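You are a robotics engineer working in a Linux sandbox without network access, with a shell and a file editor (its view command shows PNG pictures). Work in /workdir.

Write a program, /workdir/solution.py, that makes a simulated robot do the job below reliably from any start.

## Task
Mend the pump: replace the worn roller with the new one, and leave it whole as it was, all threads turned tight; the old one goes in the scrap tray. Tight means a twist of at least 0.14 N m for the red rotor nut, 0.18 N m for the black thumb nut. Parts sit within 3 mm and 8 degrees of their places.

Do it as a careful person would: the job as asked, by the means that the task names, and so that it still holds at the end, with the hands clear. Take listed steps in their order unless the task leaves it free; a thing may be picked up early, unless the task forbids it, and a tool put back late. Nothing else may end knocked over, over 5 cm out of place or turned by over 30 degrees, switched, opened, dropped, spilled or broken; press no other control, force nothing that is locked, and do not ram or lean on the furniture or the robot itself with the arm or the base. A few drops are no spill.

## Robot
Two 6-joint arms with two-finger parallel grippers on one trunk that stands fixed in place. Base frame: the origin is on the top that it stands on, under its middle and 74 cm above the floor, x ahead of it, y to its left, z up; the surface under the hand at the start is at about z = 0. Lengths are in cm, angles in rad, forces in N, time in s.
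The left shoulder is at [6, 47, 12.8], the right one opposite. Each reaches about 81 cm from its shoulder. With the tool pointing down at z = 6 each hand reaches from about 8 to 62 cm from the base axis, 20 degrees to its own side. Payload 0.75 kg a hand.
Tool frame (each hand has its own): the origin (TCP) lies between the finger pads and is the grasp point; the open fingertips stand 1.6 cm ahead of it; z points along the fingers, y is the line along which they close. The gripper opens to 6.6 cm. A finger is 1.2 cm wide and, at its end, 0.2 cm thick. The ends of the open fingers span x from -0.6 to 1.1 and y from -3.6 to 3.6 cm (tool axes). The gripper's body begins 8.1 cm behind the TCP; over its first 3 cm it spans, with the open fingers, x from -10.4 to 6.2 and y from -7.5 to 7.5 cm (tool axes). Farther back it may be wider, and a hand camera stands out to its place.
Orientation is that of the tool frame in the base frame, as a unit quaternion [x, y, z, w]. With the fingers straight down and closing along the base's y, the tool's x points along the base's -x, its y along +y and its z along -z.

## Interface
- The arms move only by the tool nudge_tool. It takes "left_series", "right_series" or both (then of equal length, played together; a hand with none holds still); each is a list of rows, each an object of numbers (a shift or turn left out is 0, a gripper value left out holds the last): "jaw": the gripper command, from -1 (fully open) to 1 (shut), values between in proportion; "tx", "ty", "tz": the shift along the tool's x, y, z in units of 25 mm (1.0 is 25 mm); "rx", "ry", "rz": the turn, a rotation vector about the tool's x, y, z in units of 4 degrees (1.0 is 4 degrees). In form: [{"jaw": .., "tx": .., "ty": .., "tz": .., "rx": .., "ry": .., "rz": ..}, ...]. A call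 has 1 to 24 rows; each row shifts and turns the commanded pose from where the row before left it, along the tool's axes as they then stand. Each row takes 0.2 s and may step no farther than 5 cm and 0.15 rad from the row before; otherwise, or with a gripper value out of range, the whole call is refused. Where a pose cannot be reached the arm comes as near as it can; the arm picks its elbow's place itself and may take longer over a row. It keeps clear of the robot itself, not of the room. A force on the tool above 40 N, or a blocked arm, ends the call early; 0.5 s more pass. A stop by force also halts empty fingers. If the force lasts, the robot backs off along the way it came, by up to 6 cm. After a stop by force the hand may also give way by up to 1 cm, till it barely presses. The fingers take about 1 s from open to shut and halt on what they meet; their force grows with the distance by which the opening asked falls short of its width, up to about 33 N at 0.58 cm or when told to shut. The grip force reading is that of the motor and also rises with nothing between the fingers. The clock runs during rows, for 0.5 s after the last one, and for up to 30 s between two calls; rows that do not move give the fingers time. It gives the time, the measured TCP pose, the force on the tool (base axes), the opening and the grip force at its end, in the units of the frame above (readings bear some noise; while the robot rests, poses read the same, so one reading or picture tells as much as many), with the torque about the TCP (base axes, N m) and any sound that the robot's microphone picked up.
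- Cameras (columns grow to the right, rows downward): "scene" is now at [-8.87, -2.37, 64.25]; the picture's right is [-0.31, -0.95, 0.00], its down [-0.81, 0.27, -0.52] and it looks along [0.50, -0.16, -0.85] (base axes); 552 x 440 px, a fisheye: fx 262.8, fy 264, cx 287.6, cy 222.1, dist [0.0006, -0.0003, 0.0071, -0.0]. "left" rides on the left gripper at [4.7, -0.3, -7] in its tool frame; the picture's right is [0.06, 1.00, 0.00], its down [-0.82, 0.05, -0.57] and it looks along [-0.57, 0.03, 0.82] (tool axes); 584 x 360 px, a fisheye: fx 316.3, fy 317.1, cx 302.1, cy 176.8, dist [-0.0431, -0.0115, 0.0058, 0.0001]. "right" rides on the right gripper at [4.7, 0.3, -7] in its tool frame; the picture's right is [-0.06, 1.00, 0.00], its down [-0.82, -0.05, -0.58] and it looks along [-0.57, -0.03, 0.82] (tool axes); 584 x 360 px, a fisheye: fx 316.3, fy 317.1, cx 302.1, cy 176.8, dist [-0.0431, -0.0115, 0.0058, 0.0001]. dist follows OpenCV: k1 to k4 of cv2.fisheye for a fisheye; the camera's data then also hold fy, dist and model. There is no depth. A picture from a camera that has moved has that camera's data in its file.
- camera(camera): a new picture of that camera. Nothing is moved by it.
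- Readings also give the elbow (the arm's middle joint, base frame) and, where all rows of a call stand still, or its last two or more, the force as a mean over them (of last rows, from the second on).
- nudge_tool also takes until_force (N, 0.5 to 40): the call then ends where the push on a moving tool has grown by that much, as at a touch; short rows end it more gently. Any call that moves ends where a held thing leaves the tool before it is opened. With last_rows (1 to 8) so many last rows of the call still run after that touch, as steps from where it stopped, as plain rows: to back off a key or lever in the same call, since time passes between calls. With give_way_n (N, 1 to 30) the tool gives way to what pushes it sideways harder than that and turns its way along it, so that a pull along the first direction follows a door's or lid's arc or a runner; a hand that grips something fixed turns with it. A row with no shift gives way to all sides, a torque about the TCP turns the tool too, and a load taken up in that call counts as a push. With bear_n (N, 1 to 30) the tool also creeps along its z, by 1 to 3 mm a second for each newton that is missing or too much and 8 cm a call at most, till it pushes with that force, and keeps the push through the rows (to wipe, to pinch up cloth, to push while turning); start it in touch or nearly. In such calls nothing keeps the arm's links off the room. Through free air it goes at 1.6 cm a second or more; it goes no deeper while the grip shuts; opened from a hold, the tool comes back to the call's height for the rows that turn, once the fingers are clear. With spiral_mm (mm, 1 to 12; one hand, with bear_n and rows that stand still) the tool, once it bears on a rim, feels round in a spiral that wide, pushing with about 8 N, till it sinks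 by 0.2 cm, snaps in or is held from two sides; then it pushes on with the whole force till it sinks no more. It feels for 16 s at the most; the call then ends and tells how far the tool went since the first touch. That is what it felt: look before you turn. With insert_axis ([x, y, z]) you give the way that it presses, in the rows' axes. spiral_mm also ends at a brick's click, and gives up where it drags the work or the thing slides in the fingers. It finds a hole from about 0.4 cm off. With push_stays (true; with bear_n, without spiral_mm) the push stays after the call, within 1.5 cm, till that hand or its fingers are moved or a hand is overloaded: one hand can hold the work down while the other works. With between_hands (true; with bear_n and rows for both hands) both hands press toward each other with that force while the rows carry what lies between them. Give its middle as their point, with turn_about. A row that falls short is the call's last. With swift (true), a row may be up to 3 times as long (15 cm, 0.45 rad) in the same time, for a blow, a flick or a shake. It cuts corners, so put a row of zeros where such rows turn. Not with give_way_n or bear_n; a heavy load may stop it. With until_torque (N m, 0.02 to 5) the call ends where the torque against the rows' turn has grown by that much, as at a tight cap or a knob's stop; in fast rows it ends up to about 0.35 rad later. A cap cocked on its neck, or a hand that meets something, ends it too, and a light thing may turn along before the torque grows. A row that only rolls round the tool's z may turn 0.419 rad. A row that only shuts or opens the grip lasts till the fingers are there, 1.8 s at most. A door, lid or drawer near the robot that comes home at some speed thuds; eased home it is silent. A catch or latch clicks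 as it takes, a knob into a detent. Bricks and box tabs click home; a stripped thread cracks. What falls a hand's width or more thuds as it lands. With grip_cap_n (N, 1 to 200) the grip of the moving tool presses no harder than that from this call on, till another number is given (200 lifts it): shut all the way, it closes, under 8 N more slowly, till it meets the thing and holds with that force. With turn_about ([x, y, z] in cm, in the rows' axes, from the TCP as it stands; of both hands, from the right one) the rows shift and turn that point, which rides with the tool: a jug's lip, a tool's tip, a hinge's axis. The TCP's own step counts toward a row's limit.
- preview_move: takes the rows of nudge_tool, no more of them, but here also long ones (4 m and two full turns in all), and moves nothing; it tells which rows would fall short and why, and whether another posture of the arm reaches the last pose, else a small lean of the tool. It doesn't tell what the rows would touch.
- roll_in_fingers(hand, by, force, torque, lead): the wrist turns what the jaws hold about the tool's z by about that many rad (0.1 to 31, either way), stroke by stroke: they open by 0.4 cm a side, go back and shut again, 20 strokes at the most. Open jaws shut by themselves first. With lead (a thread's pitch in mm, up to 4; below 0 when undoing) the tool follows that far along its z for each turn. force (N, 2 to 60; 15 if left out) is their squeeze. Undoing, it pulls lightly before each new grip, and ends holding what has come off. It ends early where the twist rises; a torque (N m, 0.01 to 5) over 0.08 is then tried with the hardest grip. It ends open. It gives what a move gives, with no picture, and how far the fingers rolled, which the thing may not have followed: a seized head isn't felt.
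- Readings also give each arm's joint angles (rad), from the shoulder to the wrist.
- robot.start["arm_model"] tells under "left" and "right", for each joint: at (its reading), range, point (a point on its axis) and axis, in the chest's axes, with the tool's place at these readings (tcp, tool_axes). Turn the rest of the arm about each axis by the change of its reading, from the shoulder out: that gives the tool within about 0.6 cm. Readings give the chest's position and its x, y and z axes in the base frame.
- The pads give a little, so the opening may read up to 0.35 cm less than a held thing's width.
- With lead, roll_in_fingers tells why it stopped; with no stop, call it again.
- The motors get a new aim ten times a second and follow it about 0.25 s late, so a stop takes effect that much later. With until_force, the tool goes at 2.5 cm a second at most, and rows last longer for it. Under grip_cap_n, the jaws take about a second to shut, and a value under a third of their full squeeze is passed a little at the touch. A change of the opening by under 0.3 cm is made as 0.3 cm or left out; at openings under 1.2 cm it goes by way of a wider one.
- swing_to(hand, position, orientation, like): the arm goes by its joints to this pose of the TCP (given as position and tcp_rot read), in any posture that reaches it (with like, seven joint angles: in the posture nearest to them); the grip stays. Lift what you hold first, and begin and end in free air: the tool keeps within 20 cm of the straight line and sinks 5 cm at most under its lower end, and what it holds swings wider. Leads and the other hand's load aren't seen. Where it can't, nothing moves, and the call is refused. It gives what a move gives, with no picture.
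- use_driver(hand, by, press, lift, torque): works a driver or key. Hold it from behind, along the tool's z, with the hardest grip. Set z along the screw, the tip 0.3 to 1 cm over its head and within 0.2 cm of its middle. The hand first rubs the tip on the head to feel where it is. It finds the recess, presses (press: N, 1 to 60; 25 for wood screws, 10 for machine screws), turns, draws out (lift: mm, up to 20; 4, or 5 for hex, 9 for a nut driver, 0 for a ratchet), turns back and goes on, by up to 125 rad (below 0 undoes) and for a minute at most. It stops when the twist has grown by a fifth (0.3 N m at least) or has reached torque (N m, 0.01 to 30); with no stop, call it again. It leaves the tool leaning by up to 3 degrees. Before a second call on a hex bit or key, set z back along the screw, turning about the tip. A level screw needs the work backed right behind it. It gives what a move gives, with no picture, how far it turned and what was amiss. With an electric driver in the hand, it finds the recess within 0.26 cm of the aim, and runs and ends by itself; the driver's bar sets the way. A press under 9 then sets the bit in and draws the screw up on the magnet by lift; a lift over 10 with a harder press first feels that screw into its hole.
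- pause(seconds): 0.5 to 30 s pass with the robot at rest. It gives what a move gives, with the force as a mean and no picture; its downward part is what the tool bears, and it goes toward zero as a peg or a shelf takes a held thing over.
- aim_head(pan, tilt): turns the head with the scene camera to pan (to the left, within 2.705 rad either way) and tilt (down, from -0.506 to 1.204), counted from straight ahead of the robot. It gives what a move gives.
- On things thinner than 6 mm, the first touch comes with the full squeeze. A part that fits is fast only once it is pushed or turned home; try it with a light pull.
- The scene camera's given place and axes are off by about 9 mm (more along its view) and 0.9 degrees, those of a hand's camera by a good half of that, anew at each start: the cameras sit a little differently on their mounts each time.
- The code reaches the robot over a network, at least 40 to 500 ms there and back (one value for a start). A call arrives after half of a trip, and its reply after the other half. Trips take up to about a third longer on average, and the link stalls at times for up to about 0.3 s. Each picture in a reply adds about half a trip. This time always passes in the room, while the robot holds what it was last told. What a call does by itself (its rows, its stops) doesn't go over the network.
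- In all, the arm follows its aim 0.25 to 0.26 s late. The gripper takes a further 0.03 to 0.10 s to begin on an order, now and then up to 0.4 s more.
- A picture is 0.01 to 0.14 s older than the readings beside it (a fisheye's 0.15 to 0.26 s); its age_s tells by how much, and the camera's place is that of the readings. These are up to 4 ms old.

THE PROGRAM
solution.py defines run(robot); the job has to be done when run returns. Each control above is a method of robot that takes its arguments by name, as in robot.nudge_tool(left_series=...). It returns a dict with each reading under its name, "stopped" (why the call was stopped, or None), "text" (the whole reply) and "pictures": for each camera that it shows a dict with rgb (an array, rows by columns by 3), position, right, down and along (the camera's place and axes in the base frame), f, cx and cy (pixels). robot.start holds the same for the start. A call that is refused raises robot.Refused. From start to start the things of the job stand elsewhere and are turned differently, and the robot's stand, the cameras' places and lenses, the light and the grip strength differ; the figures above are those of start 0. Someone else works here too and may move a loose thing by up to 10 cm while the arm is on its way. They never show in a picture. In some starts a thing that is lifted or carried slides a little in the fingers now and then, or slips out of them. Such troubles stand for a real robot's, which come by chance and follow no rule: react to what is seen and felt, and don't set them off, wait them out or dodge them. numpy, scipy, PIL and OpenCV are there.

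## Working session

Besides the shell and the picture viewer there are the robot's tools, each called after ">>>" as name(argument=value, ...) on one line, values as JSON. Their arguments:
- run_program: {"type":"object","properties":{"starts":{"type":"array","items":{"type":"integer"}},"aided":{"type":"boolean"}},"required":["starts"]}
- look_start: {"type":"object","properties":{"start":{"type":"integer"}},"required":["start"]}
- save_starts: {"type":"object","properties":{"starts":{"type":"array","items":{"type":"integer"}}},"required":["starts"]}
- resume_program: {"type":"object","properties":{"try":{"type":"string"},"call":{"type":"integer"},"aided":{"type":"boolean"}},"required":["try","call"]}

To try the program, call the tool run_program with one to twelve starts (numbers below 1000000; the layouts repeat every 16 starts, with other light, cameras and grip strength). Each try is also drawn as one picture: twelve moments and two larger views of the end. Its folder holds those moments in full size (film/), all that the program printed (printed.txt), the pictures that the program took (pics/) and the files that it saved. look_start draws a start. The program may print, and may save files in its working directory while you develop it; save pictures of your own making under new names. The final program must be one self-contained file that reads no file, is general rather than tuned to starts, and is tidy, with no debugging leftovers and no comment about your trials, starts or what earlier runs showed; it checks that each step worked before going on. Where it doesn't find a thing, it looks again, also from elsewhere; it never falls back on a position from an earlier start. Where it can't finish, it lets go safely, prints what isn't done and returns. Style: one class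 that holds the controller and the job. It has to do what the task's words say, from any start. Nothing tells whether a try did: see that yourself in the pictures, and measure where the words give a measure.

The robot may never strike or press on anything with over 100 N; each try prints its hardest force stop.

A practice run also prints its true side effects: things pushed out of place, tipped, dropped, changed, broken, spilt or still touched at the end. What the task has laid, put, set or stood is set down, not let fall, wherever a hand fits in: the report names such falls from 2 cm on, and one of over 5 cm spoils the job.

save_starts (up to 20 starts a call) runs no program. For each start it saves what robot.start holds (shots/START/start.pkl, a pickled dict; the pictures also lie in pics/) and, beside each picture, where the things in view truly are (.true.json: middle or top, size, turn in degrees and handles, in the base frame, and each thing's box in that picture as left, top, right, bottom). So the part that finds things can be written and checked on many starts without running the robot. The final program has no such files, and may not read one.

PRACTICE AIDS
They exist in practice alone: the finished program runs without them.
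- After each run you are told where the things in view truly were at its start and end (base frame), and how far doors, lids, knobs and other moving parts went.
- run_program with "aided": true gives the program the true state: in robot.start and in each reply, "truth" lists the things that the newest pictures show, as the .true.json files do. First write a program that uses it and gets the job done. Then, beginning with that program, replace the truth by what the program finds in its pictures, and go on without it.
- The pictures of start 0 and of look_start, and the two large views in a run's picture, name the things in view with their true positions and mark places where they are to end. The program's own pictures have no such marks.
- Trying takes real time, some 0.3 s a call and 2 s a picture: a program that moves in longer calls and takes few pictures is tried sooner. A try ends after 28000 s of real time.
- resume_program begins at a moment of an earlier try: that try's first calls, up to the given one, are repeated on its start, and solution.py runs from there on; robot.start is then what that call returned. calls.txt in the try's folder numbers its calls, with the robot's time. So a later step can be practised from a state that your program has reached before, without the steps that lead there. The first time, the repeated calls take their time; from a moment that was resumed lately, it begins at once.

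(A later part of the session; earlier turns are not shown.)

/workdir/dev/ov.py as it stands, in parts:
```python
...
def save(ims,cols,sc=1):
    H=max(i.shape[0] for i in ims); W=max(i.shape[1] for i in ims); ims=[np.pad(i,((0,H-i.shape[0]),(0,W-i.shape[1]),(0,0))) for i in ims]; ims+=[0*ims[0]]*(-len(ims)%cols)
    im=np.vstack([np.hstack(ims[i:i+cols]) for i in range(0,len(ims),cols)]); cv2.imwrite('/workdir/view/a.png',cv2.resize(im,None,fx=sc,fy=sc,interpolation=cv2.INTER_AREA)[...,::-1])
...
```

>>> run_program(starts=[100,101,102,103,104,105,106,107,108,109,110,111])

```text
start 100: the program ran to its end; ended at 950 s after 418 calls; force stops 0; side effects: none; picture: runs/030_start100/film.png
truly, at the start (base frame, cm): steel rotor middle [34.7, 3.0, 7.3], turned -90.0 degrees; roller middle [18.2, -1.2, 1.1], turned 141.0 degrees; blue rotor disc middle [34.7, 3.0, 8.9], turned -90.0 degrees; amber pump guard middle [34.7, 3.0, 11.7], turned -90.0 degrees; black thumb nut middle [34.7, 9.0, 13.0], turned -90.0 degrees; black thumb nut middle [34.7, -3.0, 13.0], turned -90.0 degrees; worn roller middle [32.8, 3.0, 7.3], turned -90.0 degrees; scrap tray top [24.2, -13.1, 0.4], turned 73.0 degrees; scrap tray middle [24.2, -13.1, 1.4], turned 73.0 degrees; leaflet middle [51.9, -2.0, 13.3], turned -86.0 degrees; filling nozzle middle [32.2, 40.2, 3.4], turned 90.0 degrees; green piston middle [37.2, 40.2, 4.0], turned 90.0 degrees; yellow pump cylinder middle [-2.3, -13.5, 2.8], turned -86.0 degrees; filling nozzle middle [32.2, 45.0, 3.4], turned 90.0 degrees; red piston middle [37.2, 45.0, 4.0], turned 90.0 degrees; purple nozzle cap middle [24.7, 45.0, 0.8], turned 90.0 degrees
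truly, at the end (base frame, cm): steel rotor middle [34.7, 3.0, 7.3], turned -89.0 degrees; roller middle [32.9, 2.9, 7.3], turned -143.0 degrees; roller middle [34.8, 1.1, 7.3], turned -89.0 degrees; blue rotor disc middle [34.8, 3.0, 8.9], turned -90.0 degrees; amber pump guard middle [34.8, 3.0, 11.7], turned -90.0 degrees; black thumb nut middle [34.7, 9.0, 13.0], turned -170.0 degrees; black thumb nut middle [34.7, -3.0, 13.0], turned -58.0 degrees; worn roller middle [24.1, -13.1, 1.5], turned 86.0 degrees; scrap tray top [24.2, -13.1, 0.4], turned 73.0 degrees; filling nozzle middle [32.2, 40.2, 3.4], turned 90.0 degrees; green piston middle [37.2, 40.2, 4.0], turned 90.0 degrees; filling nozzle middle [32.2, 45.0, 3.4], turned 90.0 degrees; red piston middle [37.2, 45.0, 4.0], turned 90.0 degrees; grey parts block middle [34.7, 45.0, 1.4], turned -90.0 degrees; filling nozzle middle [32.2, 49.8, 3.4], turned 90.0 degrees; yellow piston middle [37.2, 49.8, 4.0], turned 90.0 degrees
The pump is mended.

start 101: the program ran to its end; ended at 976 s after 467 calls; force stops 0; side effects: none; picture: runs/030_start101/film.png
truly, at the start (base frame, cm): steel rotor middle [34.7, 3.0, 7.3], turned -90.0 degrees; roller middle [20.2, -7.4, 1.1], turned 166.0 degrees; blue rotor disc middle [34.7, 3.0, 8.9], turned -90.0 degrees; amber pump guard middle [34.7, 3.0, 11.7], turned -90.0 degrees; black thumb nut middle [34.7, 9.0, 13.0], turned -90.0 degrees; black thumb nut middle [34.7, -3.0, 13.0], turned -90.0 degrees; worn roller middle [32.8, 3.0, 7.3], turned -90.0 degrees; scrap tray top [32.2, -18.2, 0.4], turned -47.0 degrees; scrap tray middle [32.2, -18.2, 1.4], turned -47.0 degrees; filling nozzle middle [32.2, 40.2, 3.4], turned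 90.0 degrees; green piston middle [37.2, 40.2, 4.0], turned 90.0 degrees; leaflet middle [53.2, -2.0, 13.3], turned -88.0 degrees; filling nozzle middle [32.2, 45.0, 3.4], turned 90.0 degrees; red piston middle [37.2, 45.0, 4.0], turned 90.0 degrees; grey parts block middle [34.7, 45.0, 1.4], turned -90.0 degrees; purple nozzle cap middle [24.7, 45.0, 0.8], turned 90.0 degrees
truly, at the end (base frame, cm): steel rotor middle [34.7, 3.0, 7.3], turned -89.0 degrees; roller middle [32.8, 2.9, 7.3], turned -104.0 degrees; roller middle [34.8, 1.1, 7.3], turned -89.0 degrees; blue rotor disc middle [34.7, 3.0, 8.9], turned -90.0 degrees; amber pump guard middle [34.7, 3.0, 11.7], turned -90.0 degrees; black thumb nut middle [34.7, 9.0, 13.0], turned 79.0 degrees; black thumb nut middle [34.7, -3.0, 13.0], turned 166.0 degrees; worn roller middle [32.4, -17.9, 1.5], turned 165.0 degrees; scrap tray top [32.2, -18.2, 0.4], turned -47.0 degrees; filling nozzle middle [32.2, 40.2, 3.4], turned 90.0 degrees; green piston middle [37.2, 40.2, 4.0], turned 90.0 degrees; filling nozzle middle [32.2, 45.0, 3.4], turned 90.0 degrees; red piston middle [37.2, 45.0, 4.0], turned 90.0 degrees; grey parts block middle [34.7, 45.0, 1.4], turned -90.0 degrees; filling nozzle middle [32.2, 49.8, 3.4], turned 90.0 degrees; yellow piston middle [37.2, 49.8, 4.0], turned 90.0 degrees
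fit the guard: the guard slipped out of the fingers
The pump is mended.

start 102: the program ran to its end; ended at 725 s after 401 calls; force stops 0; side effects: none; picture: runs/030_start102/film.png
truly, at the start (base frame, cm): steel rotor middle [34.7, -7.0, 7.3], turned -90.0 degrees; roller middle [35.9, -21.9, 1.1], turned -122.0 degrees; roller middle [36.6, -7.0, 7.3], turned -90.0 degrees; roller middle [34.7, -5.1, 7.3], turned -90.0 degrees; blue rotor disc middle [34.7, -7.0, 8.9], turned -90.0 degrees; amber pump guard middle [34.7, -7.0, 11.7], turned -90.0 degrees; black thumb nut middle [34.7, -1.0, 13.0], turned -90.0 degrees; black thumb nut middle [34.7, -13.0, 13.0], turned -90.0 degrees; worn roller middle [32.8, -7.0, 7.3], turned -90.0 degrees; scrap tray top [40.6, -34.5, 0.4], turned -84.0 degrees; yellow piston middle [37.2, 39.8, 4.0], turned 90.0 degrees; filling nozzle middle [32.2, 39.8, 3.4], turned 90.0 degrees; red piston middle [37.2, 35.0, 4.0], turned 90.0 degrees; filling nozzle middle [32.2, 35.0, 3.4], turned 90.0 degrees; green piston middle [37.2, 30.2, 4.0], turned 90.0 degrees; leaflet middle [58.5, 59.0, 13.3], turned -90.0 degrees
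truly, at the end (base frame, cm): steel rotor middle [34.7, -7.0, 7.3], turned -89.0 degrees; roller middle [32.8, -6.9, 7.3], turned -62.0 degrees; blue rotor disc middle [34.7, -6.9, 8.9], turned -90.0 degrees; amber pump guard middle [34.7, -7.0, 11.7], turned -90.0 degrees; black thumb nut middle [34.7, -1.0, 13.0], turned 165.0 degrees; black thumb nut middle [34.7, -13.0, 13.0], turned 72.0 degrees; worn roller middle [40.2, -34.5, 1.5], turned 88.0 degrees; scrap tray top [40.6, -34.5, 0.4], turned -84.0 degrees; filling nozzle middle [32.2, 30.2, 3.4], turned 90.0 degrees; filling nozzle middle [32.2, 35.0, 3.4], turned 90.0 degrees; green piston middle [37.2, 30.2, 4.0], turned 90.0 degrees; red piston middle [37.2, 35.0, 4.0], turned 90.0 degrees; filling nozzle middle [32.2, 39.8, 3.4], turned 90.0 degrees; yellow piston middle [37.2, 39.8, 4.0], turned 90.0 degrees; grey parts block middle [34.7, 35.0, 1.4], turned -90.0 degrees; scrap tray middle [40.6, -34.5, 1.4], turned -84.0 degrees
The pump is mended.

start 103: the program ran to its end; ended at 808 s after 447 calls; force stops 0; side effects: none; picture: runs/030_start103/film.png
truly, at the start (base frame, cm): steel rotor middle [34.7, 3.0, 7.3], turned -90.0 degrees; roller middle [42.0, -8.1, 1.1], turned 91.0 degrees; blue rotor disc middle [34.7, 3.0, 8.9], turned -90.0 degrees; amber pump guard middle [34.7, 3.0, 11.7], turned -90.0 degrees; black thumb nut middle [34.7, 9.0, 13.0], turned -90.0 degrees; black thumb nut middle [34.7, -3.0, 13.0], turned -90.0 degrees; worn roller middle [32.8, 3.0, 7.3], turned -90.0 degrees; scrap tray top [29.5, -30.0, 0.4], turned 42.0 degrees; scrap tray middle [29.5, -30.0, 1.4], turned 42.0 degrees; leaflet middle [56.6, 1.3, 13.3], turned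 -94.0 degrees; filling nozzle middle [32.2, 40.2, 3.4], turned 90.0 degrees; green piston middle [37.2, 40.2, 4.0], turned 90.0 degrees; yellow pump cylinder middle [-2.3, -13.5, 2.8], turned -86.0 degrees; filling nozzle middle [32.2, 45.0, 3.4], turned 90.0 degrees; red piston middle [37.2, 45.0, 4.0], turned 90.0 degrees
truly, at the end (base frame, cm): steel rotor middle [34.7, 3.0, 7.3], turned -92.0 degrees; roller middle [32.8, 3.0, 7.3], turned 152.0 degrees; roller middle [34.7, 1.1, 7.3], turned -92.0 degrees; blue rotor disc middle [34.7, 2.9, 8.9], turned -91.0 degrees; amber pump guard middle [34.7, 3.0, 11.7], turned -90.0 degrees; black thumb nut middle [34.7, 9.0, 13.0], turned -168.0 degrees; black thumb nut middle [34.7, -3.0, 13.0], turned 33.0 degrees; worn roller middle [29.7, -30.3, 1.5], turned 118.0 degrees; scrap tray top [29.5, -30.0, 0.4], turned 42.0 degrees; filling nozzle middle [32.2, 40.2, 3.4], turned 90.0 degrees; green piston middle [37.2, 40.2, 4.0], turned 90.0 degrees; filling nozzle middle [32.2, 45.0, 3.4], turned 90.0 degrees; red piston middle [37.2, 45.0, 4.0], turned 90.0 degrees; scrap tray middle [29.5, -30.0, 1.4], turned 42.0 degrees; grey parts block middle [34.7, 45.0, 1.4], turned -90.0 degrees; filling nozzle middle [32.2, 49.8, 3.4], turned 90.0 degrees
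The pump is mended.

start 104: the program ran to its end; ended at 724 s after 387 calls; force stops 0; side effects: none; picture: runs/030_start104/film.png
truly, at the start (base frame, cm): steel rotor middle [29.7, -2.0, 7.3], turned -90.0 degrees; roller middle [20.7, -26.0, 1.1], turned -84.0 degrees; blue rotor disc middle [29.7, -2.0, 8.9], turned -90.0 degrees; amber pump guard middle [29.7, -2.0, 11.7], turned -90.0 degrees; black thumb nut middle [29.7, 4.0, 13.0], turned -90.0 degrees; black thumb nut middle [29.7, -8.0, 13.0], turned -90.0 degrees; worn roller middle [27.8, -2.0, 7.3], turned -90.0 degrees; scrap tray top [33.6, -24.8, 0.4], turned -93.0 degrees; scrap tray middle [33.6, -24.8, 1.4], turned -93.0 degrees; leaflet middle [53.6, -2.0, 13.3], turned -90.0 degrees; filling nozzle middle [27.2, 35.2, 3.4], turned 90.0 degrees; green piston middle [32.2, 35.2, 4.0], turned 90.0 degrees; filling nozzle middle [27.2, 40.0, 3.4], turned 90.0 degrees; red piston middle [32.2, 40.0, 4.0], turned 90.0 degrees; grey parts block middle [29.7, 40.0, 1.4], turned -90.0 degrees; purple nozzle cap middle [19.7, 40.0, 0.8], turned 90.0 degrees
truly, at the end (base frame, cm): steel rotor middle [29.7, -2.0, 7.3], turned -92.0 degrees; roller middle [27.8, -1.9, 7.3], turned -132.0 degrees; blue rotor disc middle [29.7, -2.0, 8.9], turned -91.0 degrees; amber pump guard middle [29.7, -2.1, 11.7], turned -90.0 degrees; black thumb nut middle [29.7, 4.0, 13.0], turned 67.0 degrees; black thumb nut middle [29.7, -8.0, 13.0], turned 60.0 degrees; worn roller middle [33.7, -24.9, 1.5], turned -103.0 degrees; scrap tray top [33.6, -24.8, 0.4], turned -93.0 degrees; green piston middle [32.2, 35.2, 4.0], turned 90.0 degrees; filling nozzle middle [27.2, 35.2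, 3.4], turned 90.0 degrees; red piston middle [32.2, 40.0, 4.0], turned 90.0 degrees; filling nozzle middle [27.2, 40.0, 3.4], turned 90.0 degrees; yellow piston middle [32.2, 44.8, 4.0], turned 90.0 degrees; filling nozzle middle [27.2, 44.8, 3.4], turned 90.0 degrees; grey parts block middle [29.7, 40.0, 1.4], turned -90.0 degrees; scrap tray middle [33.6, -24.8, 1.4], turned -93.0 degrees
The pump is mended.

start 105: the program ran to its end; ended at 850 s after 383 calls; force stops 0; side effects: none; picture: runs/030_start105/film.png
truly, at the start (base frame, cm): steel rotor middle [34.7, -2.0, 7.3], turned -90.0 degrees; roller middle [39.6, -13.7, 1.1], turned 143.0 degrees; blue rotor disc middle [34.7, -2.0, 8.9], turned -90.0 degrees; amber pump guard middle [34.7, -2.0, 11.7], turned -90.0 degrees; black thumb nut middle [34.7, 4.0, 13.0], turned -90.0 degrees; black thumb nut middle [34.7, -8.0, 13.0], turned -90.0 degrees; worn roller middle [32.8, -2.0, 7.3], turned -90.0 degrees; scrap tray top [35.0, -26.4, 0.4], turned -133.0 degrees; scrap tray middle [35.0, -26.4, 1.4], turned -133.0 degrees; leaflet middle [54.6, 5.9, 13.3], turned -83.0 degrees; filling nozzle middle [32.2, 35.2, 3.4], turned 90.0 degrees; green piston middle [37.2, 35.2, 4.0], turned 90.0 degrees; yellow pump cylinder middle [-2.3, -18.5, 2.8], turned -86.0 degrees; filling nozzle middle [32.2, 40.0, 3.4], turned 90.0 degrees; red piston middle [37.2, 40.0, 4.0], turned 90.0 degrees; grey parts block middle [34.7, 40.0, 1.4], turned -90.0 degrees
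truly, at the end (base frame, cm): steel rotor middle [34.7, -2.0, 7.3], turned -92.0 degrees; roller middle [32.8, -1.9, 7.3], turned -169.0 degrees; roller middle [34.7, -3.9, 7.3], turned -86.0 degrees; blue rotor disc middle [34.7, -1.9, 8.9], turned -91.0 degrees; amber pump guard middle [34.7, -1.9, 11.7], turned -90.0 degrees; black thumb nut middle [34.7, 4.0, 13.0], turned 76.0 degrees; black thumb nut middle [34.7, -8.0, 13.0], turned 26.0 degrees; worn roller middle [35.2, -26.4, 1.5], turned -119.0 degrees; scrap tray top [35.0, -26.4, 0.4], turned -133.0 degrees; filling nozzle middle [32.2, 35.2, 3.4], turned 90.0 degrees; green piston middle [37.2, 35.2, 4.0], turned 90.0 degrees; filling nozzle middle [32.2, 40.0, 3.4], turned 90.0 degrees; red piston middle [37.2, 40.0, 4.0], turned 90.0 degrees; filling nozzle middle [32.2, 44.8, 3.4], turned 90.0 degrees; yellow piston middle [37.2, 44.8, 4.0], turned 90.0 degrees; grey parts block middle [34.7, 40.0, 1.4], turned -90.0 degrees
The pump is mended.

start 106: the program ran to its end; ended at 795 s after 421 calls; force stops 0; side effects: none; picture: runs/030_start106/film.png
truly, at the start (base frame, cm): steel rotor middle [29.7, -2.0, 7.3], turned -90.0 degrees; roller middle [30.5, 11.6, 1.1], turned -53.0 degrees; blue rotor disc middle [29.7, -2.0, 8.9], turned -90.0 degrees; amber pump guard middle [29.7, -2.0, 11.7], turned -90.0 degrees; black thumb nut middle [29.7, 4.0, 13.0], turned -90.0 degrees; black thumb nut middle [29.7, -8.0, 13.0], turned -90.0 degrees; worn roller middle [27.8, -2.0, 7.3], turned -90.0 degrees; scrap tray top [25.5, -30.6, 0.4], turned 177.0 degrees; scrap tray middle [25.5, -30.6, 1.4], turned 177.0 degrees; leaflet middle [50.5, -4.4, 13.3], turned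 -90.0 degrees; filling nozzle middle [27.2, 35.2, 3.4], turned 90.0 degrees; green piston middle [32.2, 35.2, 4.0], turned 90.0 degrees; filling nozzle middle [27.2, 40.0, 3.4], turned 90.0 degrees; red piston middle [32.2, 40.0, 4.0], turned 90.0 degrees; grey parts block middle [29.7, 40.0, 1.4], turned -90.0 degrees; purple nozzle cap middle [19.7, 40.0, 0.8], turned 90.0 degrees
truly, at the end (base frame, cm): steel rotor middle [29.7, -2.0, 7.3], turned -91.0 degrees; roller middle [27.8, -1.9, 7.3], turned -145.0 degrees; blue rotor disc middle [29.7, -2.0, 8.9], turned -91.0 degrees; amber pump guard middle [29.6, -2.0, 11.7], turned -90.0 degrees; black thumb nut middle [29.7, 4.0, 13.0], turned 66.0 degrees; black thumb nut middle [29.7, -8.0, 13.0], turned 68.0 degrees; worn roller middle [25.8, -31.0, 1.5], turned -22.0 degrees; scrap tray top [25.6, -30.6, 0.4], turned 177.0 degrees; green piston middle [32.2, 35.2, 4.0], turned 90.0 degrees; filling nozzle middle [27.2, 35.2, 3.4], turned 90.0 degrees; red piston middle [32.2, 40.0, 4.0], turned 90.0 degrees; filling nozzle middle [27.2, 40.0, 3.4], turned 90.0 degrees; yellow piston middle [32.2, 44.8, 4.0], turned 90.0 degrees; filling nozzle middle [27.2, 44.8, 3.4], turned 90.0 degrees; grey parts block middle [29.7, 40.0, 1.4], turned -90.0 degrees; scrap tray middle [25.6, -30.6, 1.4], turned 177.0 degrees
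The pump is mended.

start 107: the program ran to its end; ended at 928 s after 441 calls; force stops 0; side effects: none; picture: runs/030_start107/film.png
truly, at the start (base frame, cm): steel rotor middle [34.7, 3.0, 7.3], turned -90.0 degrees; roller middle [39.3, 18.7, 1.1], turned 130.0 degrees; blue rotor disc middle [34.7, 3.0, 8.9], turned -90.0 degrees; amber pump guard middle [34.7, 3.0, 11.7], turned -90.0 degrees; black thumb nut middle [34.7, 9.0, 13.0], turned -90.0 degrees; black thumb nut middle [34.7, -3.0, 13.0], turned -90.0 degrees; worn roller middle [32.8, 3.0, 7.3], turned -90.0 degrees; scrap tray top [21.2, -13.4, 0.4], turned 123.0 degrees; scrap tray middle [21.2, -13.4, 1.4], turned 123.0 degrees; leaflet middle [54.0, -8.2, 13.3], turned -82.0 degrees; filling nozzle middle [32.2, 40.2, 3.4], turned 90.0 degrees; green piston middle [37.2, 40.2, 4.0], turned 90.0 degrees; filling nozzle middle [32.2, 45.0, 3.4], turned 90.0 degrees; red piston middle [37.2, 45.0, 4.0], turned 90.0 degrees; yellow pump cylinder middle [-2.3, -13.5, 2.8], turned -86.0 degrees; grey parts block middle [34.7, 45.0, 1.4], turned -90.0 degrees
truly, at the end (base frame, cm): steel rotor middle [34.7, 3.0, 7.3], turned -90.0 degrees; roller middle [32.8, 2.9, 7.3], turned 86.0 degrees; roller middle [34.7, 1.1, 7.3], turned -90.0 degrees; blue rotor disc middle [34.8, 3.0, 8.9], turned -90.0 degrees; amber pump guard middle [34.7, 3.0, 11.7], turned -90.0 degrees; black thumb nut middle [34.7, 9.0, 13.0], turned 69.0 degrees; black thumb nut middle [34.7, -3.0, 13.0], turned -117.0 degrees; worn roller middle [21.4, -13.8, 1.5], turned -150.0 degrees; scrap tray top [21.2, -13.3, 0.4], turned 123.0 degrees; filling nozzle middle [32.2, 40.2, 3.4], turned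 90.0 degrees; green piston middle [37.2, 40.2, 4.0], turned 90.0 degrees; filling nozzle middle [32.2, 45.0, 3.4], turned 90.0 degrees; red piston middle [37.2, 45.0, 4.0], turned 90.0 degrees; grey parts block middle [34.7, 45.0, 1.4], turned -90.0 degrees; filling nozzle middle [32.2, 49.8, 3.4], turned 90.0 degrees; yellow piston middle [37.2, 49.8, 4.0], turned 90.0 degrees
The pump is mended.

start 108: the program ran to its end; ended at 848 s after 404 calls; force stops 0; side effects: none; picture: runs/030_start108/film.png
truly, at the start (base frame, cm): steel rotor middle [29.7, -2.0, 7.3], turned -90.0 degrees; roller middle [29.0, -16.5, 1.1], turned -167.0 degrees; roller middle [29.7, -0.1, 7.3], turned -90.0 degrees; blue rotor disc middle [29.7, -2.0, 8.9], turned -90.0 degrees; amber pump guard middle [29.7, -2.0, 11.7], turned -90.0 degrees; black thumb nut middle [29.7, 4.0, 13.0], turned -90.0 degrees; black thumb nut middle [29.7, -8.0, 13.0], turned -90.0 degrees; worn roller middle [27.8, -2.0, 7.3], turned -90.0 degrees; scrap tray top [23.1, -26.8, 0.4], turned -12.0 degrees; yellow piston middle [32.2, 44.8, 4.0], turned 90.0 degrees; filling nozzle middle [27.2, 44.8, 3.4], turned 90.0 degrees; red piston middle [32.2, 40.0, 4.0], turned 90.0 degrees; filling nozzle middle [27.2, 40.0, 3.4], turned 90.0 degrees; green piston middle [32.2, 35.2, 4.0], turned 90.0 degrees; filling nozzle middle [27.2, 35.2, 3.4], turned 90.0 degrees; leaflet middle [49.8, -13.3, 13.3], turned -83.0 degrees
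truly, at the end (base frame, cm): steel rotor middle [29.7, -2.0, 7.3], turned -90.0 degrees; blue rotor disc middle [29.7, -2.1, 8.9], turned -90.0 degrees; amber pump guard middle [29.7, -2.1, 11.7], turned -90.0 degrees; black thumb nut middle [29.7, 4.0, 13.0], turned 69.0 degrees; black thumb nut middle [29.7, -8.0, 13.0], turned 64.0 degrees; worn roller middle [23.1, -27.1, 1.5], turned -31.0 degrees; scrap tray top [23.1, -26.8, 0.4], turned -12.0 degrees; green piston middle [32.2, 35.2, 4.0], turned 90.0 degrees; filling nozzle middle [27.2, 35.2, 3.4], turned 90.0 degrees; red piston middle [32.2, 40.0, 4.0], turned 90.0 degrees; filling nozzle middle [27.2, 40.0, 3.4], turned 90.0 degrees; yellow piston middle [32.2, 44.8, 4.0], turned 90.0 degrees; filling nozzle middle [27.2, 44.8, 3.4], turned 90.0 degrees; grey parts block middle [29.7, 40.0, 1.4], turned -90.0 degrees; scrap tray middle [23.1, -26.8, 1.4], turned -12.0 degrees; purple nozzle cap middle [19.7, 40.0, 0.8], turned 90.0 degrees
fit the disc: the rotor isn't to be made out
The pump is mended.

start 109: the program ran to its end; ended at 832 s after 454 calls; force stops 0; side effects: none; picture: runs/030_start109/film.png
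truly, at the start (base frame, cm): steel rotor middle [34.7, 3.0, 7.3], turned -90.0 degrees; roller middle [44.5, 2.1, 1.1], turned 138.0 degrees; blue rotor disc middle [34.7, 3.0, 8.9], turned -90.0 degrees; amber pump guard middle [34.7, 3.0, 11.7], turned -90.0 degrees; black thumb nut middle [34.7, 9.0, 13.0], turned -90.0 degrees; black thumb nut middle [34.7, -3.0, 13.0], turned -90.0 degrees; worn roller middle [32.8, 3.0, 7.3], turned -90.0 degrees; scrap tray top [18.3, -7.2, 0.4], turned -68.0 degrees; scrap tray middle [18.3, -7.2, 1.4], turned -68.0 degrees; filling nozzle middle [32.2, 40.2, 3.4], turned 90.0 degrees; leaflet middle [58.6, 3.0, 13.3], turned -90.0 degrees; green piston middle [37.2, 40.2, 4.0], turned 90.0 degrees; filling nozzle middle [32.2, 45.0, 3.4], turned 90.0 degrees; red piston middle [37.2, 45.0, 4.0], turned 90.0 degrees; yellow pump cylinder middle [-2.3, -13.5, 2.8], turned -86.0 degrees; grey parts block middle [34.7, 45.0, 1.4], turned -90.0 degrees
truly, at the end (base frame, cm): steel rotor middle [34.7, 3.0, 7.3], turned -91.0 degrees; roller middle [32.8, 3.0, 7.3], turned 97.0 degrees; roller middle [34.7, 1.1, 7.3], turned -91.0 degrees; blue rotor disc middle [34.7, 3.0, 8.9], turned -90.0 degrees; amber pump guard middle [34.7, 3.0, 11.7], turned -90.0 degrees; black thumb nut middle [34.7, 9.0, 13.0], turned 69.0 degrees; black thumb nut middle [34.7, -3.0, 13.0], turned -115.0 degrees; worn roller middle [18.3, -7.6, 1.5], turned 99.0 degrees; scrap tray top [18.3, -7.2, 0.4], turned -68.0 degrees; filling nozzle middle [32.2, 40.2, 3.4], turned 90.0 degrees; green piston middle [37.2, 40.2, 4.0], turned 90.0 degrees; filling nozzle middle [32.2, 45.0, 3.4], turned 90.0 degrees; red piston middle [37.2, 45.0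, 4.0], turned 90.0 degrees; grey parts block middle [34.7, 45.0, 1.4], turned -90.0 degrees; filling nozzle middle [32.2, 49.8, 3.4], turned 90.0 degrees; yellow piston middle [37.2, 49.8, 4.0], turned 90.0 degrees
The pump is mended.

start 110: the program ran to its end; ended at 817 s after 464 calls; force stops 0; side effects: none; picture: runs/030_start110/film.png
truly, at the start (base frame, cm): steel rotor middle [34.7, -2.0, 7.3], turned -90.0 degrees; roller middle [45.1, 2.3, 1.1], turned -150.0 degrees; blue rotor disc middle [34.7, -2.0, 8.9], turned -90.0 degrees; amber pump guard middle [34.7, -2.0, 11.7], turned -90.0 degrees; black thumb nut middle [34.7, 4.0, 13.0], turned -90.0 degrees; black thumb nut middle [34.7, -8.0, 13.0], turned -90.0 degrees; worn roller middle [32.8, -2.0, 7.3], turned -90.0 degrees; scrap tray top [39.1, -19.8, 0.4], turned 19.0 degrees; scrap tray middle [39.1, -19.8, 1.4], turned 19.0 degrees; filling nozzle middle [32.2, 35.2, 3.4], turned 90.0 degrees; green piston middle [37.2, 35.2, 4.0], turned 90.0 degrees; leaflet middle [58.6, -2.0, 13.3], turned -90.0 degrees; filling nozzle middle [32.2, 40.0, 3.4], turned 90.0 degrees; red piston middle [37.2, 40.0, 4.0], turned 90.0 degrees; purple nozzle cap middle [24.7, 40.0, 0.8], turned 90.0 degrees; grey parts block middle [34.7, 40.0, 1.4], turned -90.0 degrees
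truly, at the end (base frame, cm): steel rotor middle [34.7, -2.0, 7.3], turned -90.0 degrees; roller middle [32.9, -2.0, 7.3], turned 75.0 degrees; roller middle [34.8, -3.9, 7.3], turned -85.0 degrees; blue rotor disc middle [34.7, -2.0, 8.9], turned -90.0 degrees; amber pump guard middle [34.7, -2.0, 11.7], turned -90.0 degrees; black thumb nut middle [34.7, 4.0, 13.0], turned -146.0 degrees; black thumb nut middle [34.7, -8.0, 13.0], turned 62.0 degrees; worn roller middle [38.7, -19.8, 1.5], turned -134.0 degrees; scrap tray top [39.1, -19.8, 0.4], turned 19.0 degrees; filling nozzle middle [32.2, 35.2, 3.4], turned 90.0 degrees; green piston middle [37.2, 35.2, 4.0], turned 90.0 degrees; filling nozzle middle [32.2, 40.0, 3.4], turned 90.0 degrees; red piston middle [37.2, 40.0, 4.0], turned 90.0 degrees; filling nozzle middle [32.2, 44.8, 3.4], turned 90.0 degrees; yellow piston middle [37.2, 44.8, 4.0], turned 90.0 degrees; grey parts block middle [34.7, 40.0, 1.4], turned -90.0 degrees
fit the disc: the right hand can't fit the disc as it holds it
The pump is mended.

start 111: the program ran to its end; ended at 829 s after 452 calls; force stops 0; side effects: none; picture: runs/030_start111/film.png
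truly, at the start (base frame, cm): steel rotor middle [34.7, 3.0, 7.3], turned -90.0 degrees; roller middle [29.1, -13.8, 1.1], turned 175.0 degrees; blue rotor disc middle [34.7, 3.0, 8.9], turned -90.0 degrees; amber pump guard middle [34.7, 3.0, 11.7], turned -90.0 degrees; black thumb nut middle [34.7, 9.0, 13.0], turned -90.0 degrees; black thumb nut middle [34.7, -3.0, 13.0], turned -90.0 degrees; worn roller middle [32.8, 3.0, 7.3], turned -90.0 degrees; scrap tray top [39.2, -12.8, 0.4], turned -17.0 degrees; scrap tray middle [39.2, -12.8, 1.4], turned -17.0 degrees; leaflet middle [58.6, 3.0, 13.3], turned -90.0 degrees; filling nozzle middle [32.2, 40.2, 3.4], turned 90.0 degrees; green piston middle [37.2, 40.2, 4.0], turned 90.0 degrees; yellow pump cylinder middle [-2.3, -13.5, 2.8], turned -86.0 degrees; filling nozzle middle [32.2, 45.0, 3.4], turned 90.0 degrees; red piston middle [37.2, 45.0, 4.0], turned 90.0 degrees; purple nozzle cap middle [24.7, 45.0, 0.8], turned 90.0 degrees
truly, at the end (base frame, cm): steel rotor middle [34.7, 3.0, 7.3], turned -91.0 degrees; roller middle [32.8, 3.0, 7.3], turned -80.0 degrees; roller middle [34.7, 1.1, 7.3], turned -91.0 degrees; blue rotor disc middle [34.7, 3.0, 8.9], turned -90.0 degrees; amber pump guard middle [34.7, 3.0, 11.7], turned -90.0 degrees; black thumb nut middle [34.7, 9.0, 13.0], turned 70.0 degrees; black thumb nut middle [34.7, -3.0, 13.0], turned 179.0 degrees; worn roller middle [39.1, -12.6, 1.5], turned -150.0 degrees; scrap tray top [39.2, -12.8, 0.4], turned -17.0 degrees; filling nozzle middle [32.2, 40.2, 3.4], turned 90.0 degrees; green piston middle [37.2, 40.2, 4.0], turned 90.0 degrees; filling nozzle middle [32.2, 45.0, 3.4], turned 90.0 degrees; red piston middle [37.2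, 45.0, 4.0], turned 90.0 degrees; grey parts block middle [34.7, 45.0, 1.4], turned -90.0 degrees; filling nozzle middle [32.2, 49.8, 3.4], turned 90.0 degrees; yellow piston middle [37.2, 49.8, 4.0], turned 90.0 degrees
The pump is mended.
```

```bash
cd /workdir; ls runs/030_start101 runs/030_start101/film; head -c 1500 runs/030_start101/calls.txt; echo; tail -n 25 runs/030_start101/calls.txt | cut -c1-300; ls runs/030_start101/pics | tail -5
```

```text
runs/030_start101:
calls.txt
film
film.png
pics
printed.txt
solution.py

runs/030_start101/film:
00_0s.png
01_47s.png
02_95s.png
03_159s.png
04_216s.png
05_336s.png
06_396s.png
07_548s.png
08_646s.png
09_742s.png
10_870s.png
11_976s.png
1 0.9 s swing_to
2 3.2 s nudge_tool
3 4.2 s swing_to
4 6.9 s nudge_tool
5 8.6 s aim_head
6 9.0 s camera
7 12.5 s nudge_tool
8 12.8 s camera
9 15.2 s nudge_tool
10 15.6 s camera
11 18.3 s nudge_tool
12 18.7 s camera
13 21.3 s nudge_tool
14 21.7 s camera
15 26.2 s nudge_tool
16 26.6 s camera
17 30.5 s nudge_tool
18 33.4 s nudge_tool
19 33.8 s camera
20 36.1 s nudge_tool
21 36.4 s camera
22 39.2 s nudge_tool
23 39.5 s camera
24 42.2 s nudge_tool
25 42.6 s camera
26 47.0 s nudge_tool
27 47.4 s camera
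28 49.9 s nudge_tool
29 50.2 s camera
30 52.6 s nudge_tool
31 53.9 s nudge_tool
32 55.2 s nudge_tool
33 58.4 s nudge_tool
34 63.1 s nudge_tool
35 67.6 s nudge_tool
36 72.2 s nudge_tool
37 76.9 s nudge_tool
38 81.6 s nudge_tool
39 86.0 s nudge_tool
40 90.7 s nudge_tool
41 95.2 s nudge_tool
42 100.1 s nudge_tool
43 104.8 s nudge_tool
44 109.5 s nudge_tool
45 113.9 s nudge_tool
46 118.6 s nudge_tool
47 120.2 s nudge_tool
48 122.1 s nudge_tool
49 122.5 s camera
50 124.2 s nudge_tool
51 124.6 s camera
52 127.5 s nudge_tool
53 127.9 s camera
54 129.8 s nudge_tool
55 131.7 s nudge_tool
56 132.9 s nudge_tool
57 134.2 s nudge_tool
58 136.1 s nudge_tool
59 141.8 s nudge_tool
60 144.7 s nudge_tool
61 145.0 s camera
62 147.2 s nudge_tool
63 149.4 s nudge_tool
64 154.1 s nudge_tool
65 158.6 s nudge_tool
66 163.6 s nudge_tool
67 168.1 s nudge_tool
68 173.0 s nudge_tool
69 177.5 s nudge_tool
70 182.5 s nudge_tool
71 187.2 s nudge_tool
72 192.1 s nudge_tool
73 196.6 s nudge_tool
74 201.2 s nudge_too
443 931.4 s nudge_tool
444 935.9 s nudge_tool
445 940.1 s nudge_tool
446 944.6 s nudge_tool
447 948.1 s nudge_tool
448 948.4 s camera
449 949.8 s swing_to
450 951.9 s nudge_tool
451 953.2 s nudge_tool
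452 954.3 s nudge_tool
453 955.5 s nudge_tool
454 956.8 s nudge_tool
455 958.2 s nudge_tool
456 959.5 s nudge_tool
457 960.8 s nudge_tool
458 962.1 s nudge_tool
459 963.2 s nudge_tool
460 964.5 s nudge_tool
461 966.2 s nudge_tool
462 966.5 s camera
463 967.1 s camera
464 970.2 s nudge_tool
465 973.0 s nudge_tool
466 973.3 s camera
467 976.2 s nudge_tool
511_left.png
512_scene.json
512_scene.png
515_right.json
515_right.png
```

View /workdir/runs/030_start108/film.png

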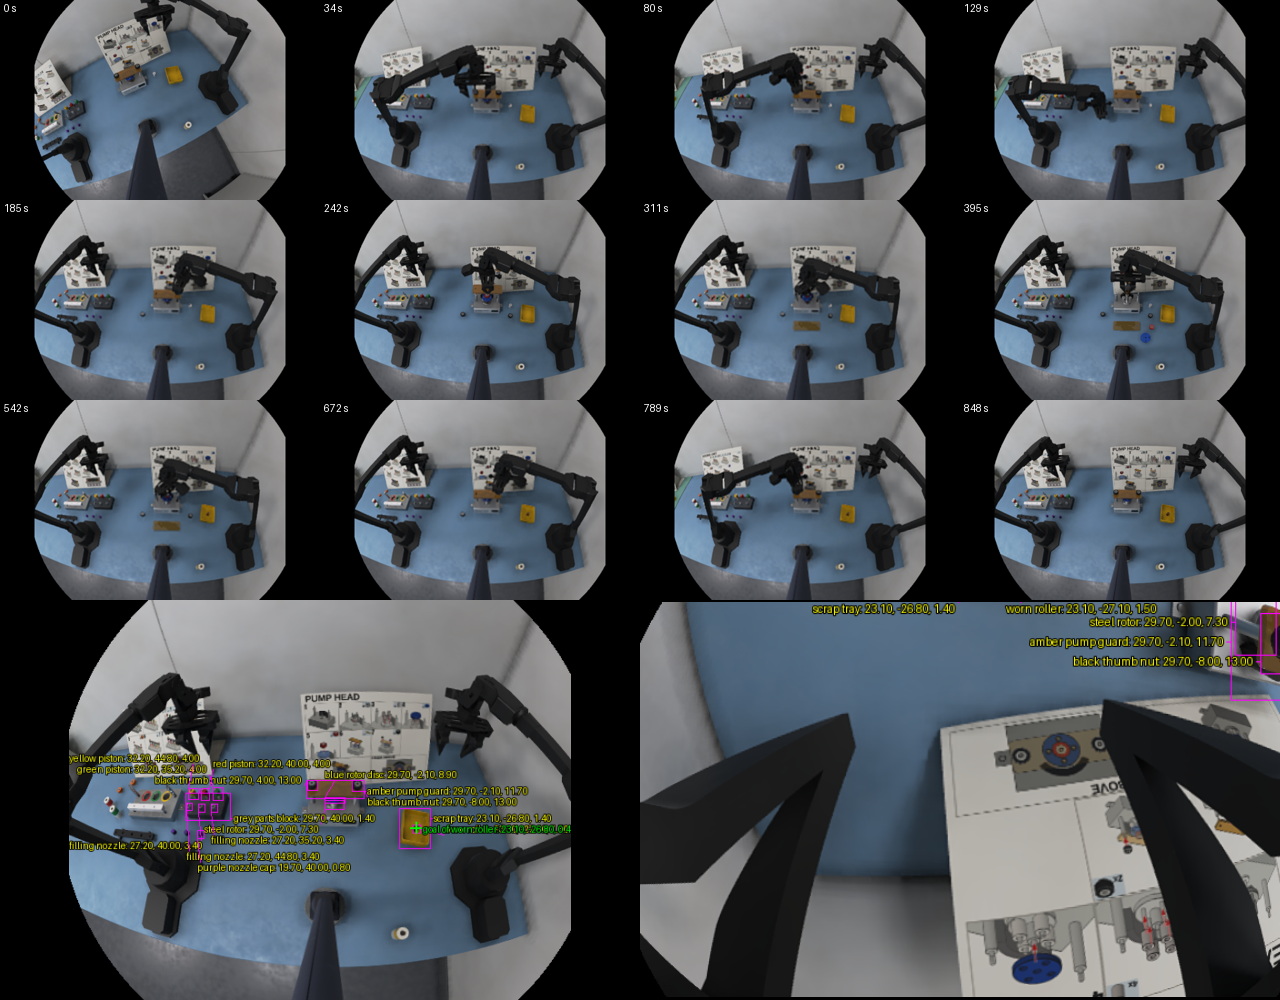

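```bash
cd /workdir; cat dev/ov.py | head -80; cat runs/030_start108/pics/$(ls runs/030_start108/pics | grep right.json | sed -n 40p); echo; ls runs/030_start108/pics | grep png | tr '\n' ' '
```

```text
import pickle,sys,glob,os,numpy as np,cv2
_src=''.join(open(f).read() for f in sorted(glob.glob('/workdir/src/[a-z]_*.py'))); open('/tmp/all_src.py','w').write(_src); exec(compile(_src,'/tmp/all_src.py','exec'),globals())
sys.path.insert(0,'/workdir/dev'); from m import mont
np.set_printoptions(precision=2,suppress=True,linewidth=200)
_L={}
def LOG(run):
    if run not in _L: _L[run]=pickle.load(open(sorted(glob.glob(f'/workdir/runs/{run}*'))[0]+'/log.pkl','rb'))
    return _L[run]
def V(run,i):
    e=LOG(run)[i]; v=make_view(e['pic']); v.camera=e['camera']; v.tool=e['tool']; v.hand=e['hand']; v.e=e; v.raw=e['rgb']
    v.hidden=np.unpackbits(e['hidden'])[:v.hidden.size].reshape(v.hidden.shape)*255
    if v.hand!='scene': v.opening=e['reading'][v.hand+'_gripper_width']
    return v
def circ(c,r,n=40,a0=0,a1=2*np.pi):
    a=np.linspace(a0,a1,n); return np.c_[c[0]+r*np.cos(a),c[1]+r*np.sin(a),c[2]+0*a]
def crop(v,centre,half,sc,curves=(),pts=(),gain=1):
    c=np.round(pixels_of(v,np.array([centre],float))[0]).astype(int) if len(centre)==3 else np.array(centre,int)
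    M=np.array([[sc,0,-(c[0]-half)*sc],[0,sc,-(c[1]-half)*sc]],float)
    im=cv2.warpAffine(np.clip(v.raw*float(gain),0,255).astype(np.uint8),M,(2*half*sc,2*half*sc),flags=cv2.INTER_CUBIC)
    for cu in curves:
        for p in pixels_of(v,cu)*sc+M[:,2]: cv2.circle(im,tuple(np.round(p).astype(int).tolist()),1,(0,255,0),-1)
    for P,col in pts:
        for p in P*sc+M[:,2]: cv2.circle(im,tuple(np.round(p).astype(int).tolist()),1,col,-1)
    return im
import json
def S(i,cam='scene'):
    s=pickle.load(open(f'/workdir/shots/{i}/start.pkl','rb')); v=make_view(s['pictures'][cam]); v.camera=v.given; v.raw=s['pictures'][cam]['rgb']; v.start=s; v.hand=cam; v.T={}
    for f in glob.glob(f'/workdir/shots/{i}/pics/*.true.json'):
        d=json.load(open(f)); d=d['things'] if isinstance(d,dict) and 'things' in d else d
        for t in d:
            if 'centre' in t and not (t['name']=='roller' and t['centre'][2]>3): v.T[t['name']]=t
    return v
def mender(run,state='end'):
    import base64,zlib
    m=PumpMender.__new__(PumpMender); vars(m).update(pickle.loads(zlib.decompress(base64.b64decode(open(sorted(glob.glob(f'/workdir/runs/{run}*'))[0]+f'/state_{state}.txt').read()))))
    for n,p in make_parts().items():
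        o=m.parts[n]; p.state,p.place,p.seat=o.state,o.place,o.seat; m.parts[n]=p
    PumpMender.note=lambda s,*a,view=None,fit=None: print(*a); PumpMender.keep=lambda s,v:None
    return m
def at(m,run,i):
    e=LOG(run)[i]; m.reading=e['reading']; m.errors=e['errors']
    for n,(s,p) in e['states'].items(): m.parts[n].state,m.parts[n].place=s,p
    for h,(a,g) in e['holds'].items(): m.arms[h].holds,m.arms[h].grasp=a,g
    return V(run,i)
def maskim(M):
    k=np.zeros(GRID.shape[:2]+(3,),np.uint8); k[M['seen']]=(90,90,90)
    for n,c in (('bench',(60,80,120)),('amber',(255,150,0)),('yellow',(255,255,0)),('white',(255,255,255)),('red',(255,0,0)),('blue',(0,0,255)),('black',(0,60,0)),('brown',(120,60,0))): k[M[n]]=c
    return k[::-1,::-1]
def save(ims,cols,sc=1):
    H=max(i.shape[0] for i in ims); W=max(i.shape[1] for i in ims); ims=[np.pad(i,((0,H-i.shape[0]),(0,W-i.shape[1]),(0,0))) for i in ims]; ims+=[0*ims[0]]*(-len(ims)%cols)
    im=np.vstack([np.hstack(ims[i:i+cols]) for i in range(0,len(ims),cols)]); cv2.imwrite('/workdir/view/a.png',cv2.resize(im,None,fx=sc,fy=sc,interpolation=cv2.INTER_AREA)[...,::-1])
def dots(v):
    im=v.raw.copy()
    for a,b in v.e.get('fits',[]):
        for P,col in ((a,(255,0,0)),(b,(0,255,0))):
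            for p in P: cv2.circle(im,tuple(np.round(p).astype(int).tolist()),1,col,-1)
    return im
def at_height(view, pixels, height):
    way = rays(view, pixels) @ view.camera[:3, :3].T
    return view.camera[:3, 3] + way * ((height - view.camera[2, 3]) / np.minimum(way[..., 2:], -1e-3))


{"position": [29.29, -2.26, 25.1], "right": [0.0332, 0.9987, 0.038], "down": [0.8139, -0.0492, 0.5789], "along": [0.5801, 0.0118, -0.8145], "f": 316.3, "cx": 302.1, "cy": 176.8, "fy": 317.1, "dist": [-0.0431, -0.0115, 0.0058, 0.0001], "model": "fisheye", "age_s": 0.206}
000_left.png 000_right.png 000_scene.png 007_scene.png 009_right.png 012_right.png 014_right.png 017_right.png 019_right.png 024_left.png 026_left.png 029_left.png 031_left.png 034_left.png 036_left.png 063_left.png 065_scene.png 067_left.png 078_right.png 103_right.png 105_scene.png 107_right.png 115_right.png 122_right.png 125_scene.png 127_right.png 135_right.png 162_right.png 164_scene.png 167_right.png 175_right.png 182_right.png 184_scene.png 186_right.png 193_right.png 195_right.png 202_right.png 204_scene.png 206_right.png 207_right.png 214_right.png 216_scene.png 218_right.png 220_right.png 222_right.png 225_right.png 227_right.png 229_right.png 232_right.png 235_right.png 240_right.png 242_right.png 244_right.png 246_right.png 250_right.png 252_right.png 254_right.png 256_right.png 258_right.png 260_right.png 262_right.png 265_right.png 267_right.png 271_right.png 273_right.png 275_right.png 277_right.png 280_right.png 284_right.png 286_right.png 291_right.png 293_right.png 308_right.png 318_right.png 320_right.png 322_right.png 324_right.png 330_right.png 332_right.png 334_right.png 337_right.png 342_right.png 344_right.png 346_right.png 349_right.png 351_right.png 356_right.png 358_right.png 360_right.png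 365_right.png 367_right.png 382_right.png 392_right.png 396_left.png 398_left.png 401_left.png 404_left.png 406_left.png 408_left.png 413_left.png 415_left.png 429_left.png 445_left.png 446_scene.png 449_right.png 
```

```bash
cd /workdir; cat dev/mk.sh; ls dev; cat dev/e1.py 2>/dev/null | head -40; grep -n "DEV" src/*.py | cut -c1-200
```

```text
cd /workdir; cat src/[a-z]_*.py dev/hooks.py dev/$1.py > solution.py
if [ -n "$2" ]; then echo "STATE='$(cat $2)'" >> solution.py; fi
python3 -c "import ast;ast.parse(open('/workdir/solution.py').read())"
L.sh
R
base.py
cam.py
e1.py
e10.py
e11.py
e12.py
e13.py
e14.py
e15.py
e16.py
e17.py
e18.py
e2.py
e3.py
e4.py
e5.py
e6.py
e7.py
e8.py
e9.py
ed.py
final.sh
hooks.py
kin.py
lint.py
m.py
mk.sh
mont.py
ov.py
p1.py
p10.py
p11.py
p2.py
p3.py
p4.py
p5.py
p6.py
p7.py
p8.py
p9.py
poses.pkl
shares.py
solution_e18.py
st2.py
stats.py
t1.py
t10.py
t11.py
t12.py
t13.py
t14.py
t15.py
t16.py
t17.py
t18.py
t19.py
t2.py
t20.py
t21.py
t22.py
t23.py
t24.py
t25.py
t26.py
t3.py
t30.py
t31.py
t32.py
t33.py
t34.py
t35.py
t36.py
t37.py
t38.py
t39.py
t4.py
t40.py
t41.py
t42.py
t5.py
t6.py
t7.py
t8.py
t9.py
tr.py
trk.py
def run(robot): dev_run(robot,lambda m:m.mend())
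src/b_vision.py:289:    result.debug = (pixels[seen], pixels[used][good])  # DEV
src/d_ctrl.py:199:            self.note("   trim", hand, np.round(10 * error[:3], 1), np.round(np.degrees(error[3:]), 1), arm.command is not None and np.round(1000 * (self.aim(hand) - self.angles(hand
src/d_ctrl.py:271:        self.keep(view)  # DEV
src/d_ctrl.py:300:        self.note("   learn", hand, best.count, round(best.share, 2), "maha", round(step @ known @ step, 1), view=view, fit=best)  # DEV
src/d_ctrl.py:342:        self.note("   local", np.round(10 * gap(view.tool, inv(placed) @ inv(self.mount(hand)))[:3], 1), np.round(10 * arm.local[:3, 3], 1), np.round(np.degrees(rotvec(arm.local[:3, 
src/d_ctrl.py:351:        self.note("   rotor", round(np.degrees(heading(found.place)), 1), found.count, round(found.share, 2), view=view, fit=found)  # DEV
src/d_ctrl.py:360:        self.note("   part", part.name, np.round(found.place[:3, 3], 2), "tilt", round(np.degrees(tilt(found.place)), 1), found.count, round(found.share, 2), *([np.round([f.share for
src/d_ctrl.py:381:        self.note("   fallen", np.round(sorted([f.share for f in fallen])[-3:], 2), "upright", round(upright.share, 2))  # DEV
src/d_ctrl.py:398:        self.note("   grasp", np.round(10 * arm.grasp[:3, 3], 1), np.round(np.degrees(arm.grasp[:2, 2]), 1))  # DEV
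src/d_ctrl.py:419:        self.keep(view)  # DEV
src/e_job.py:138:            self.note("pump", best and (best.count, best.share, best.place[:3, 3]), view=view, fit=best)  # DEV
src/e_job.py:148:                self.note("leaflet", foot is not None and (foot[0, 3], np.degrees(heading(foot))), "tray", self.tray is not None and self.tray[:2, 3])  # DEV
src/e_job.py:218:            self.note(" guess", part.name, guess[:3, 3], taker)  # DEV
src/e_job.py:300:        self.note("   hold", hand, np.round(np.degrees([yaw_of(goal), np.arcsin(-goal[2, 0]), np.arcsin(goal[2, 1])])), round(self.clearance(goal, self.room_for(part), part), 2))  # D
src/e_job.py:333:            self.note("   lowered", np.round(10 * gap(goal, self.tool(hand))[:3], 1), self.reading[hand + "_ft_force"])  # DEV
src/e_job.py:393:            self.note("   wound", np.round(10 * (self.tool(hand)[:3, 3] - place), 1))  # DEV
src/e_job.py:404:        self.note("   stroke", round(height, 2), "off", np.round(10 * (self.tool(hand)[:3, 3] - place), 1))  # DEV
src/e_job.py:463:        self.note("   offset", np.round(10 * offset, 1), self.reading[hand + "_ft_force"])  # DEV
src/e_job.py:488:            self.note("   put", np.round(10 * miss, 1), np.round(10 * aside, 1))  # DEV
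src/e_job.py:506:                self.note("   home", np.round(10 * gap(goal, self.tool(hand))[:3], 1), self.reading[hand + "_ft_force"])  # DEV
src/e_job.py:520:            self.note("   seated", np.round(10 * (place - seat)[:3, 3], 1))  # DEV
src/e_job.py:528:            self.note("   disc yaw", round(np.degrees(yaw), 1))  # DEV
src/e_job.py:552:        self.note("   twists", np.round(twists, 2), "off", round(apart(self.tool(hand), part.seat), 2))  # DEV
src/e_job.py:603:        self.note("   brown", brown)  # DEV
src/e_job.py:615:        self.note("   over tray", near.sum(), inside.sum())  # DEV
src/e_job.py:680:                self.tag = title; self.note("==", title, self.setbacks, "t", self.reading["time"])  # DEV
src/e_job.py:688:                self.note("!!", trouble, "" if isinstance(trouble, RuntimeError) else traceback.format_exc())  # DEV
src/e_job.py:695:            self.step_done(len(steps))  # DEV
```

```bash
cd /workdir; cat > dev/t43.py <<'E'
from ov import *
from PIL import Image
ims=[]
for n in (222,227,232,240,246,250,252,254,256,258,260,262,265,267,271,318):
    im=np.array(Image.open(f'/workdir/runs/030_start108/pics/{n}_right.png').convert('RGB'))
    cv2.putText(im,str(n),(5,25),0,0.9,(255,255,0),2); ims.append(im)
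save(ims,4,0.62)
E
dev/R dev/t43.py || dev/R t43.py
```

```text
python3.13: can't open file '/workdir/dev/dev/t43.py': [Errno 2] No such file or directory
```

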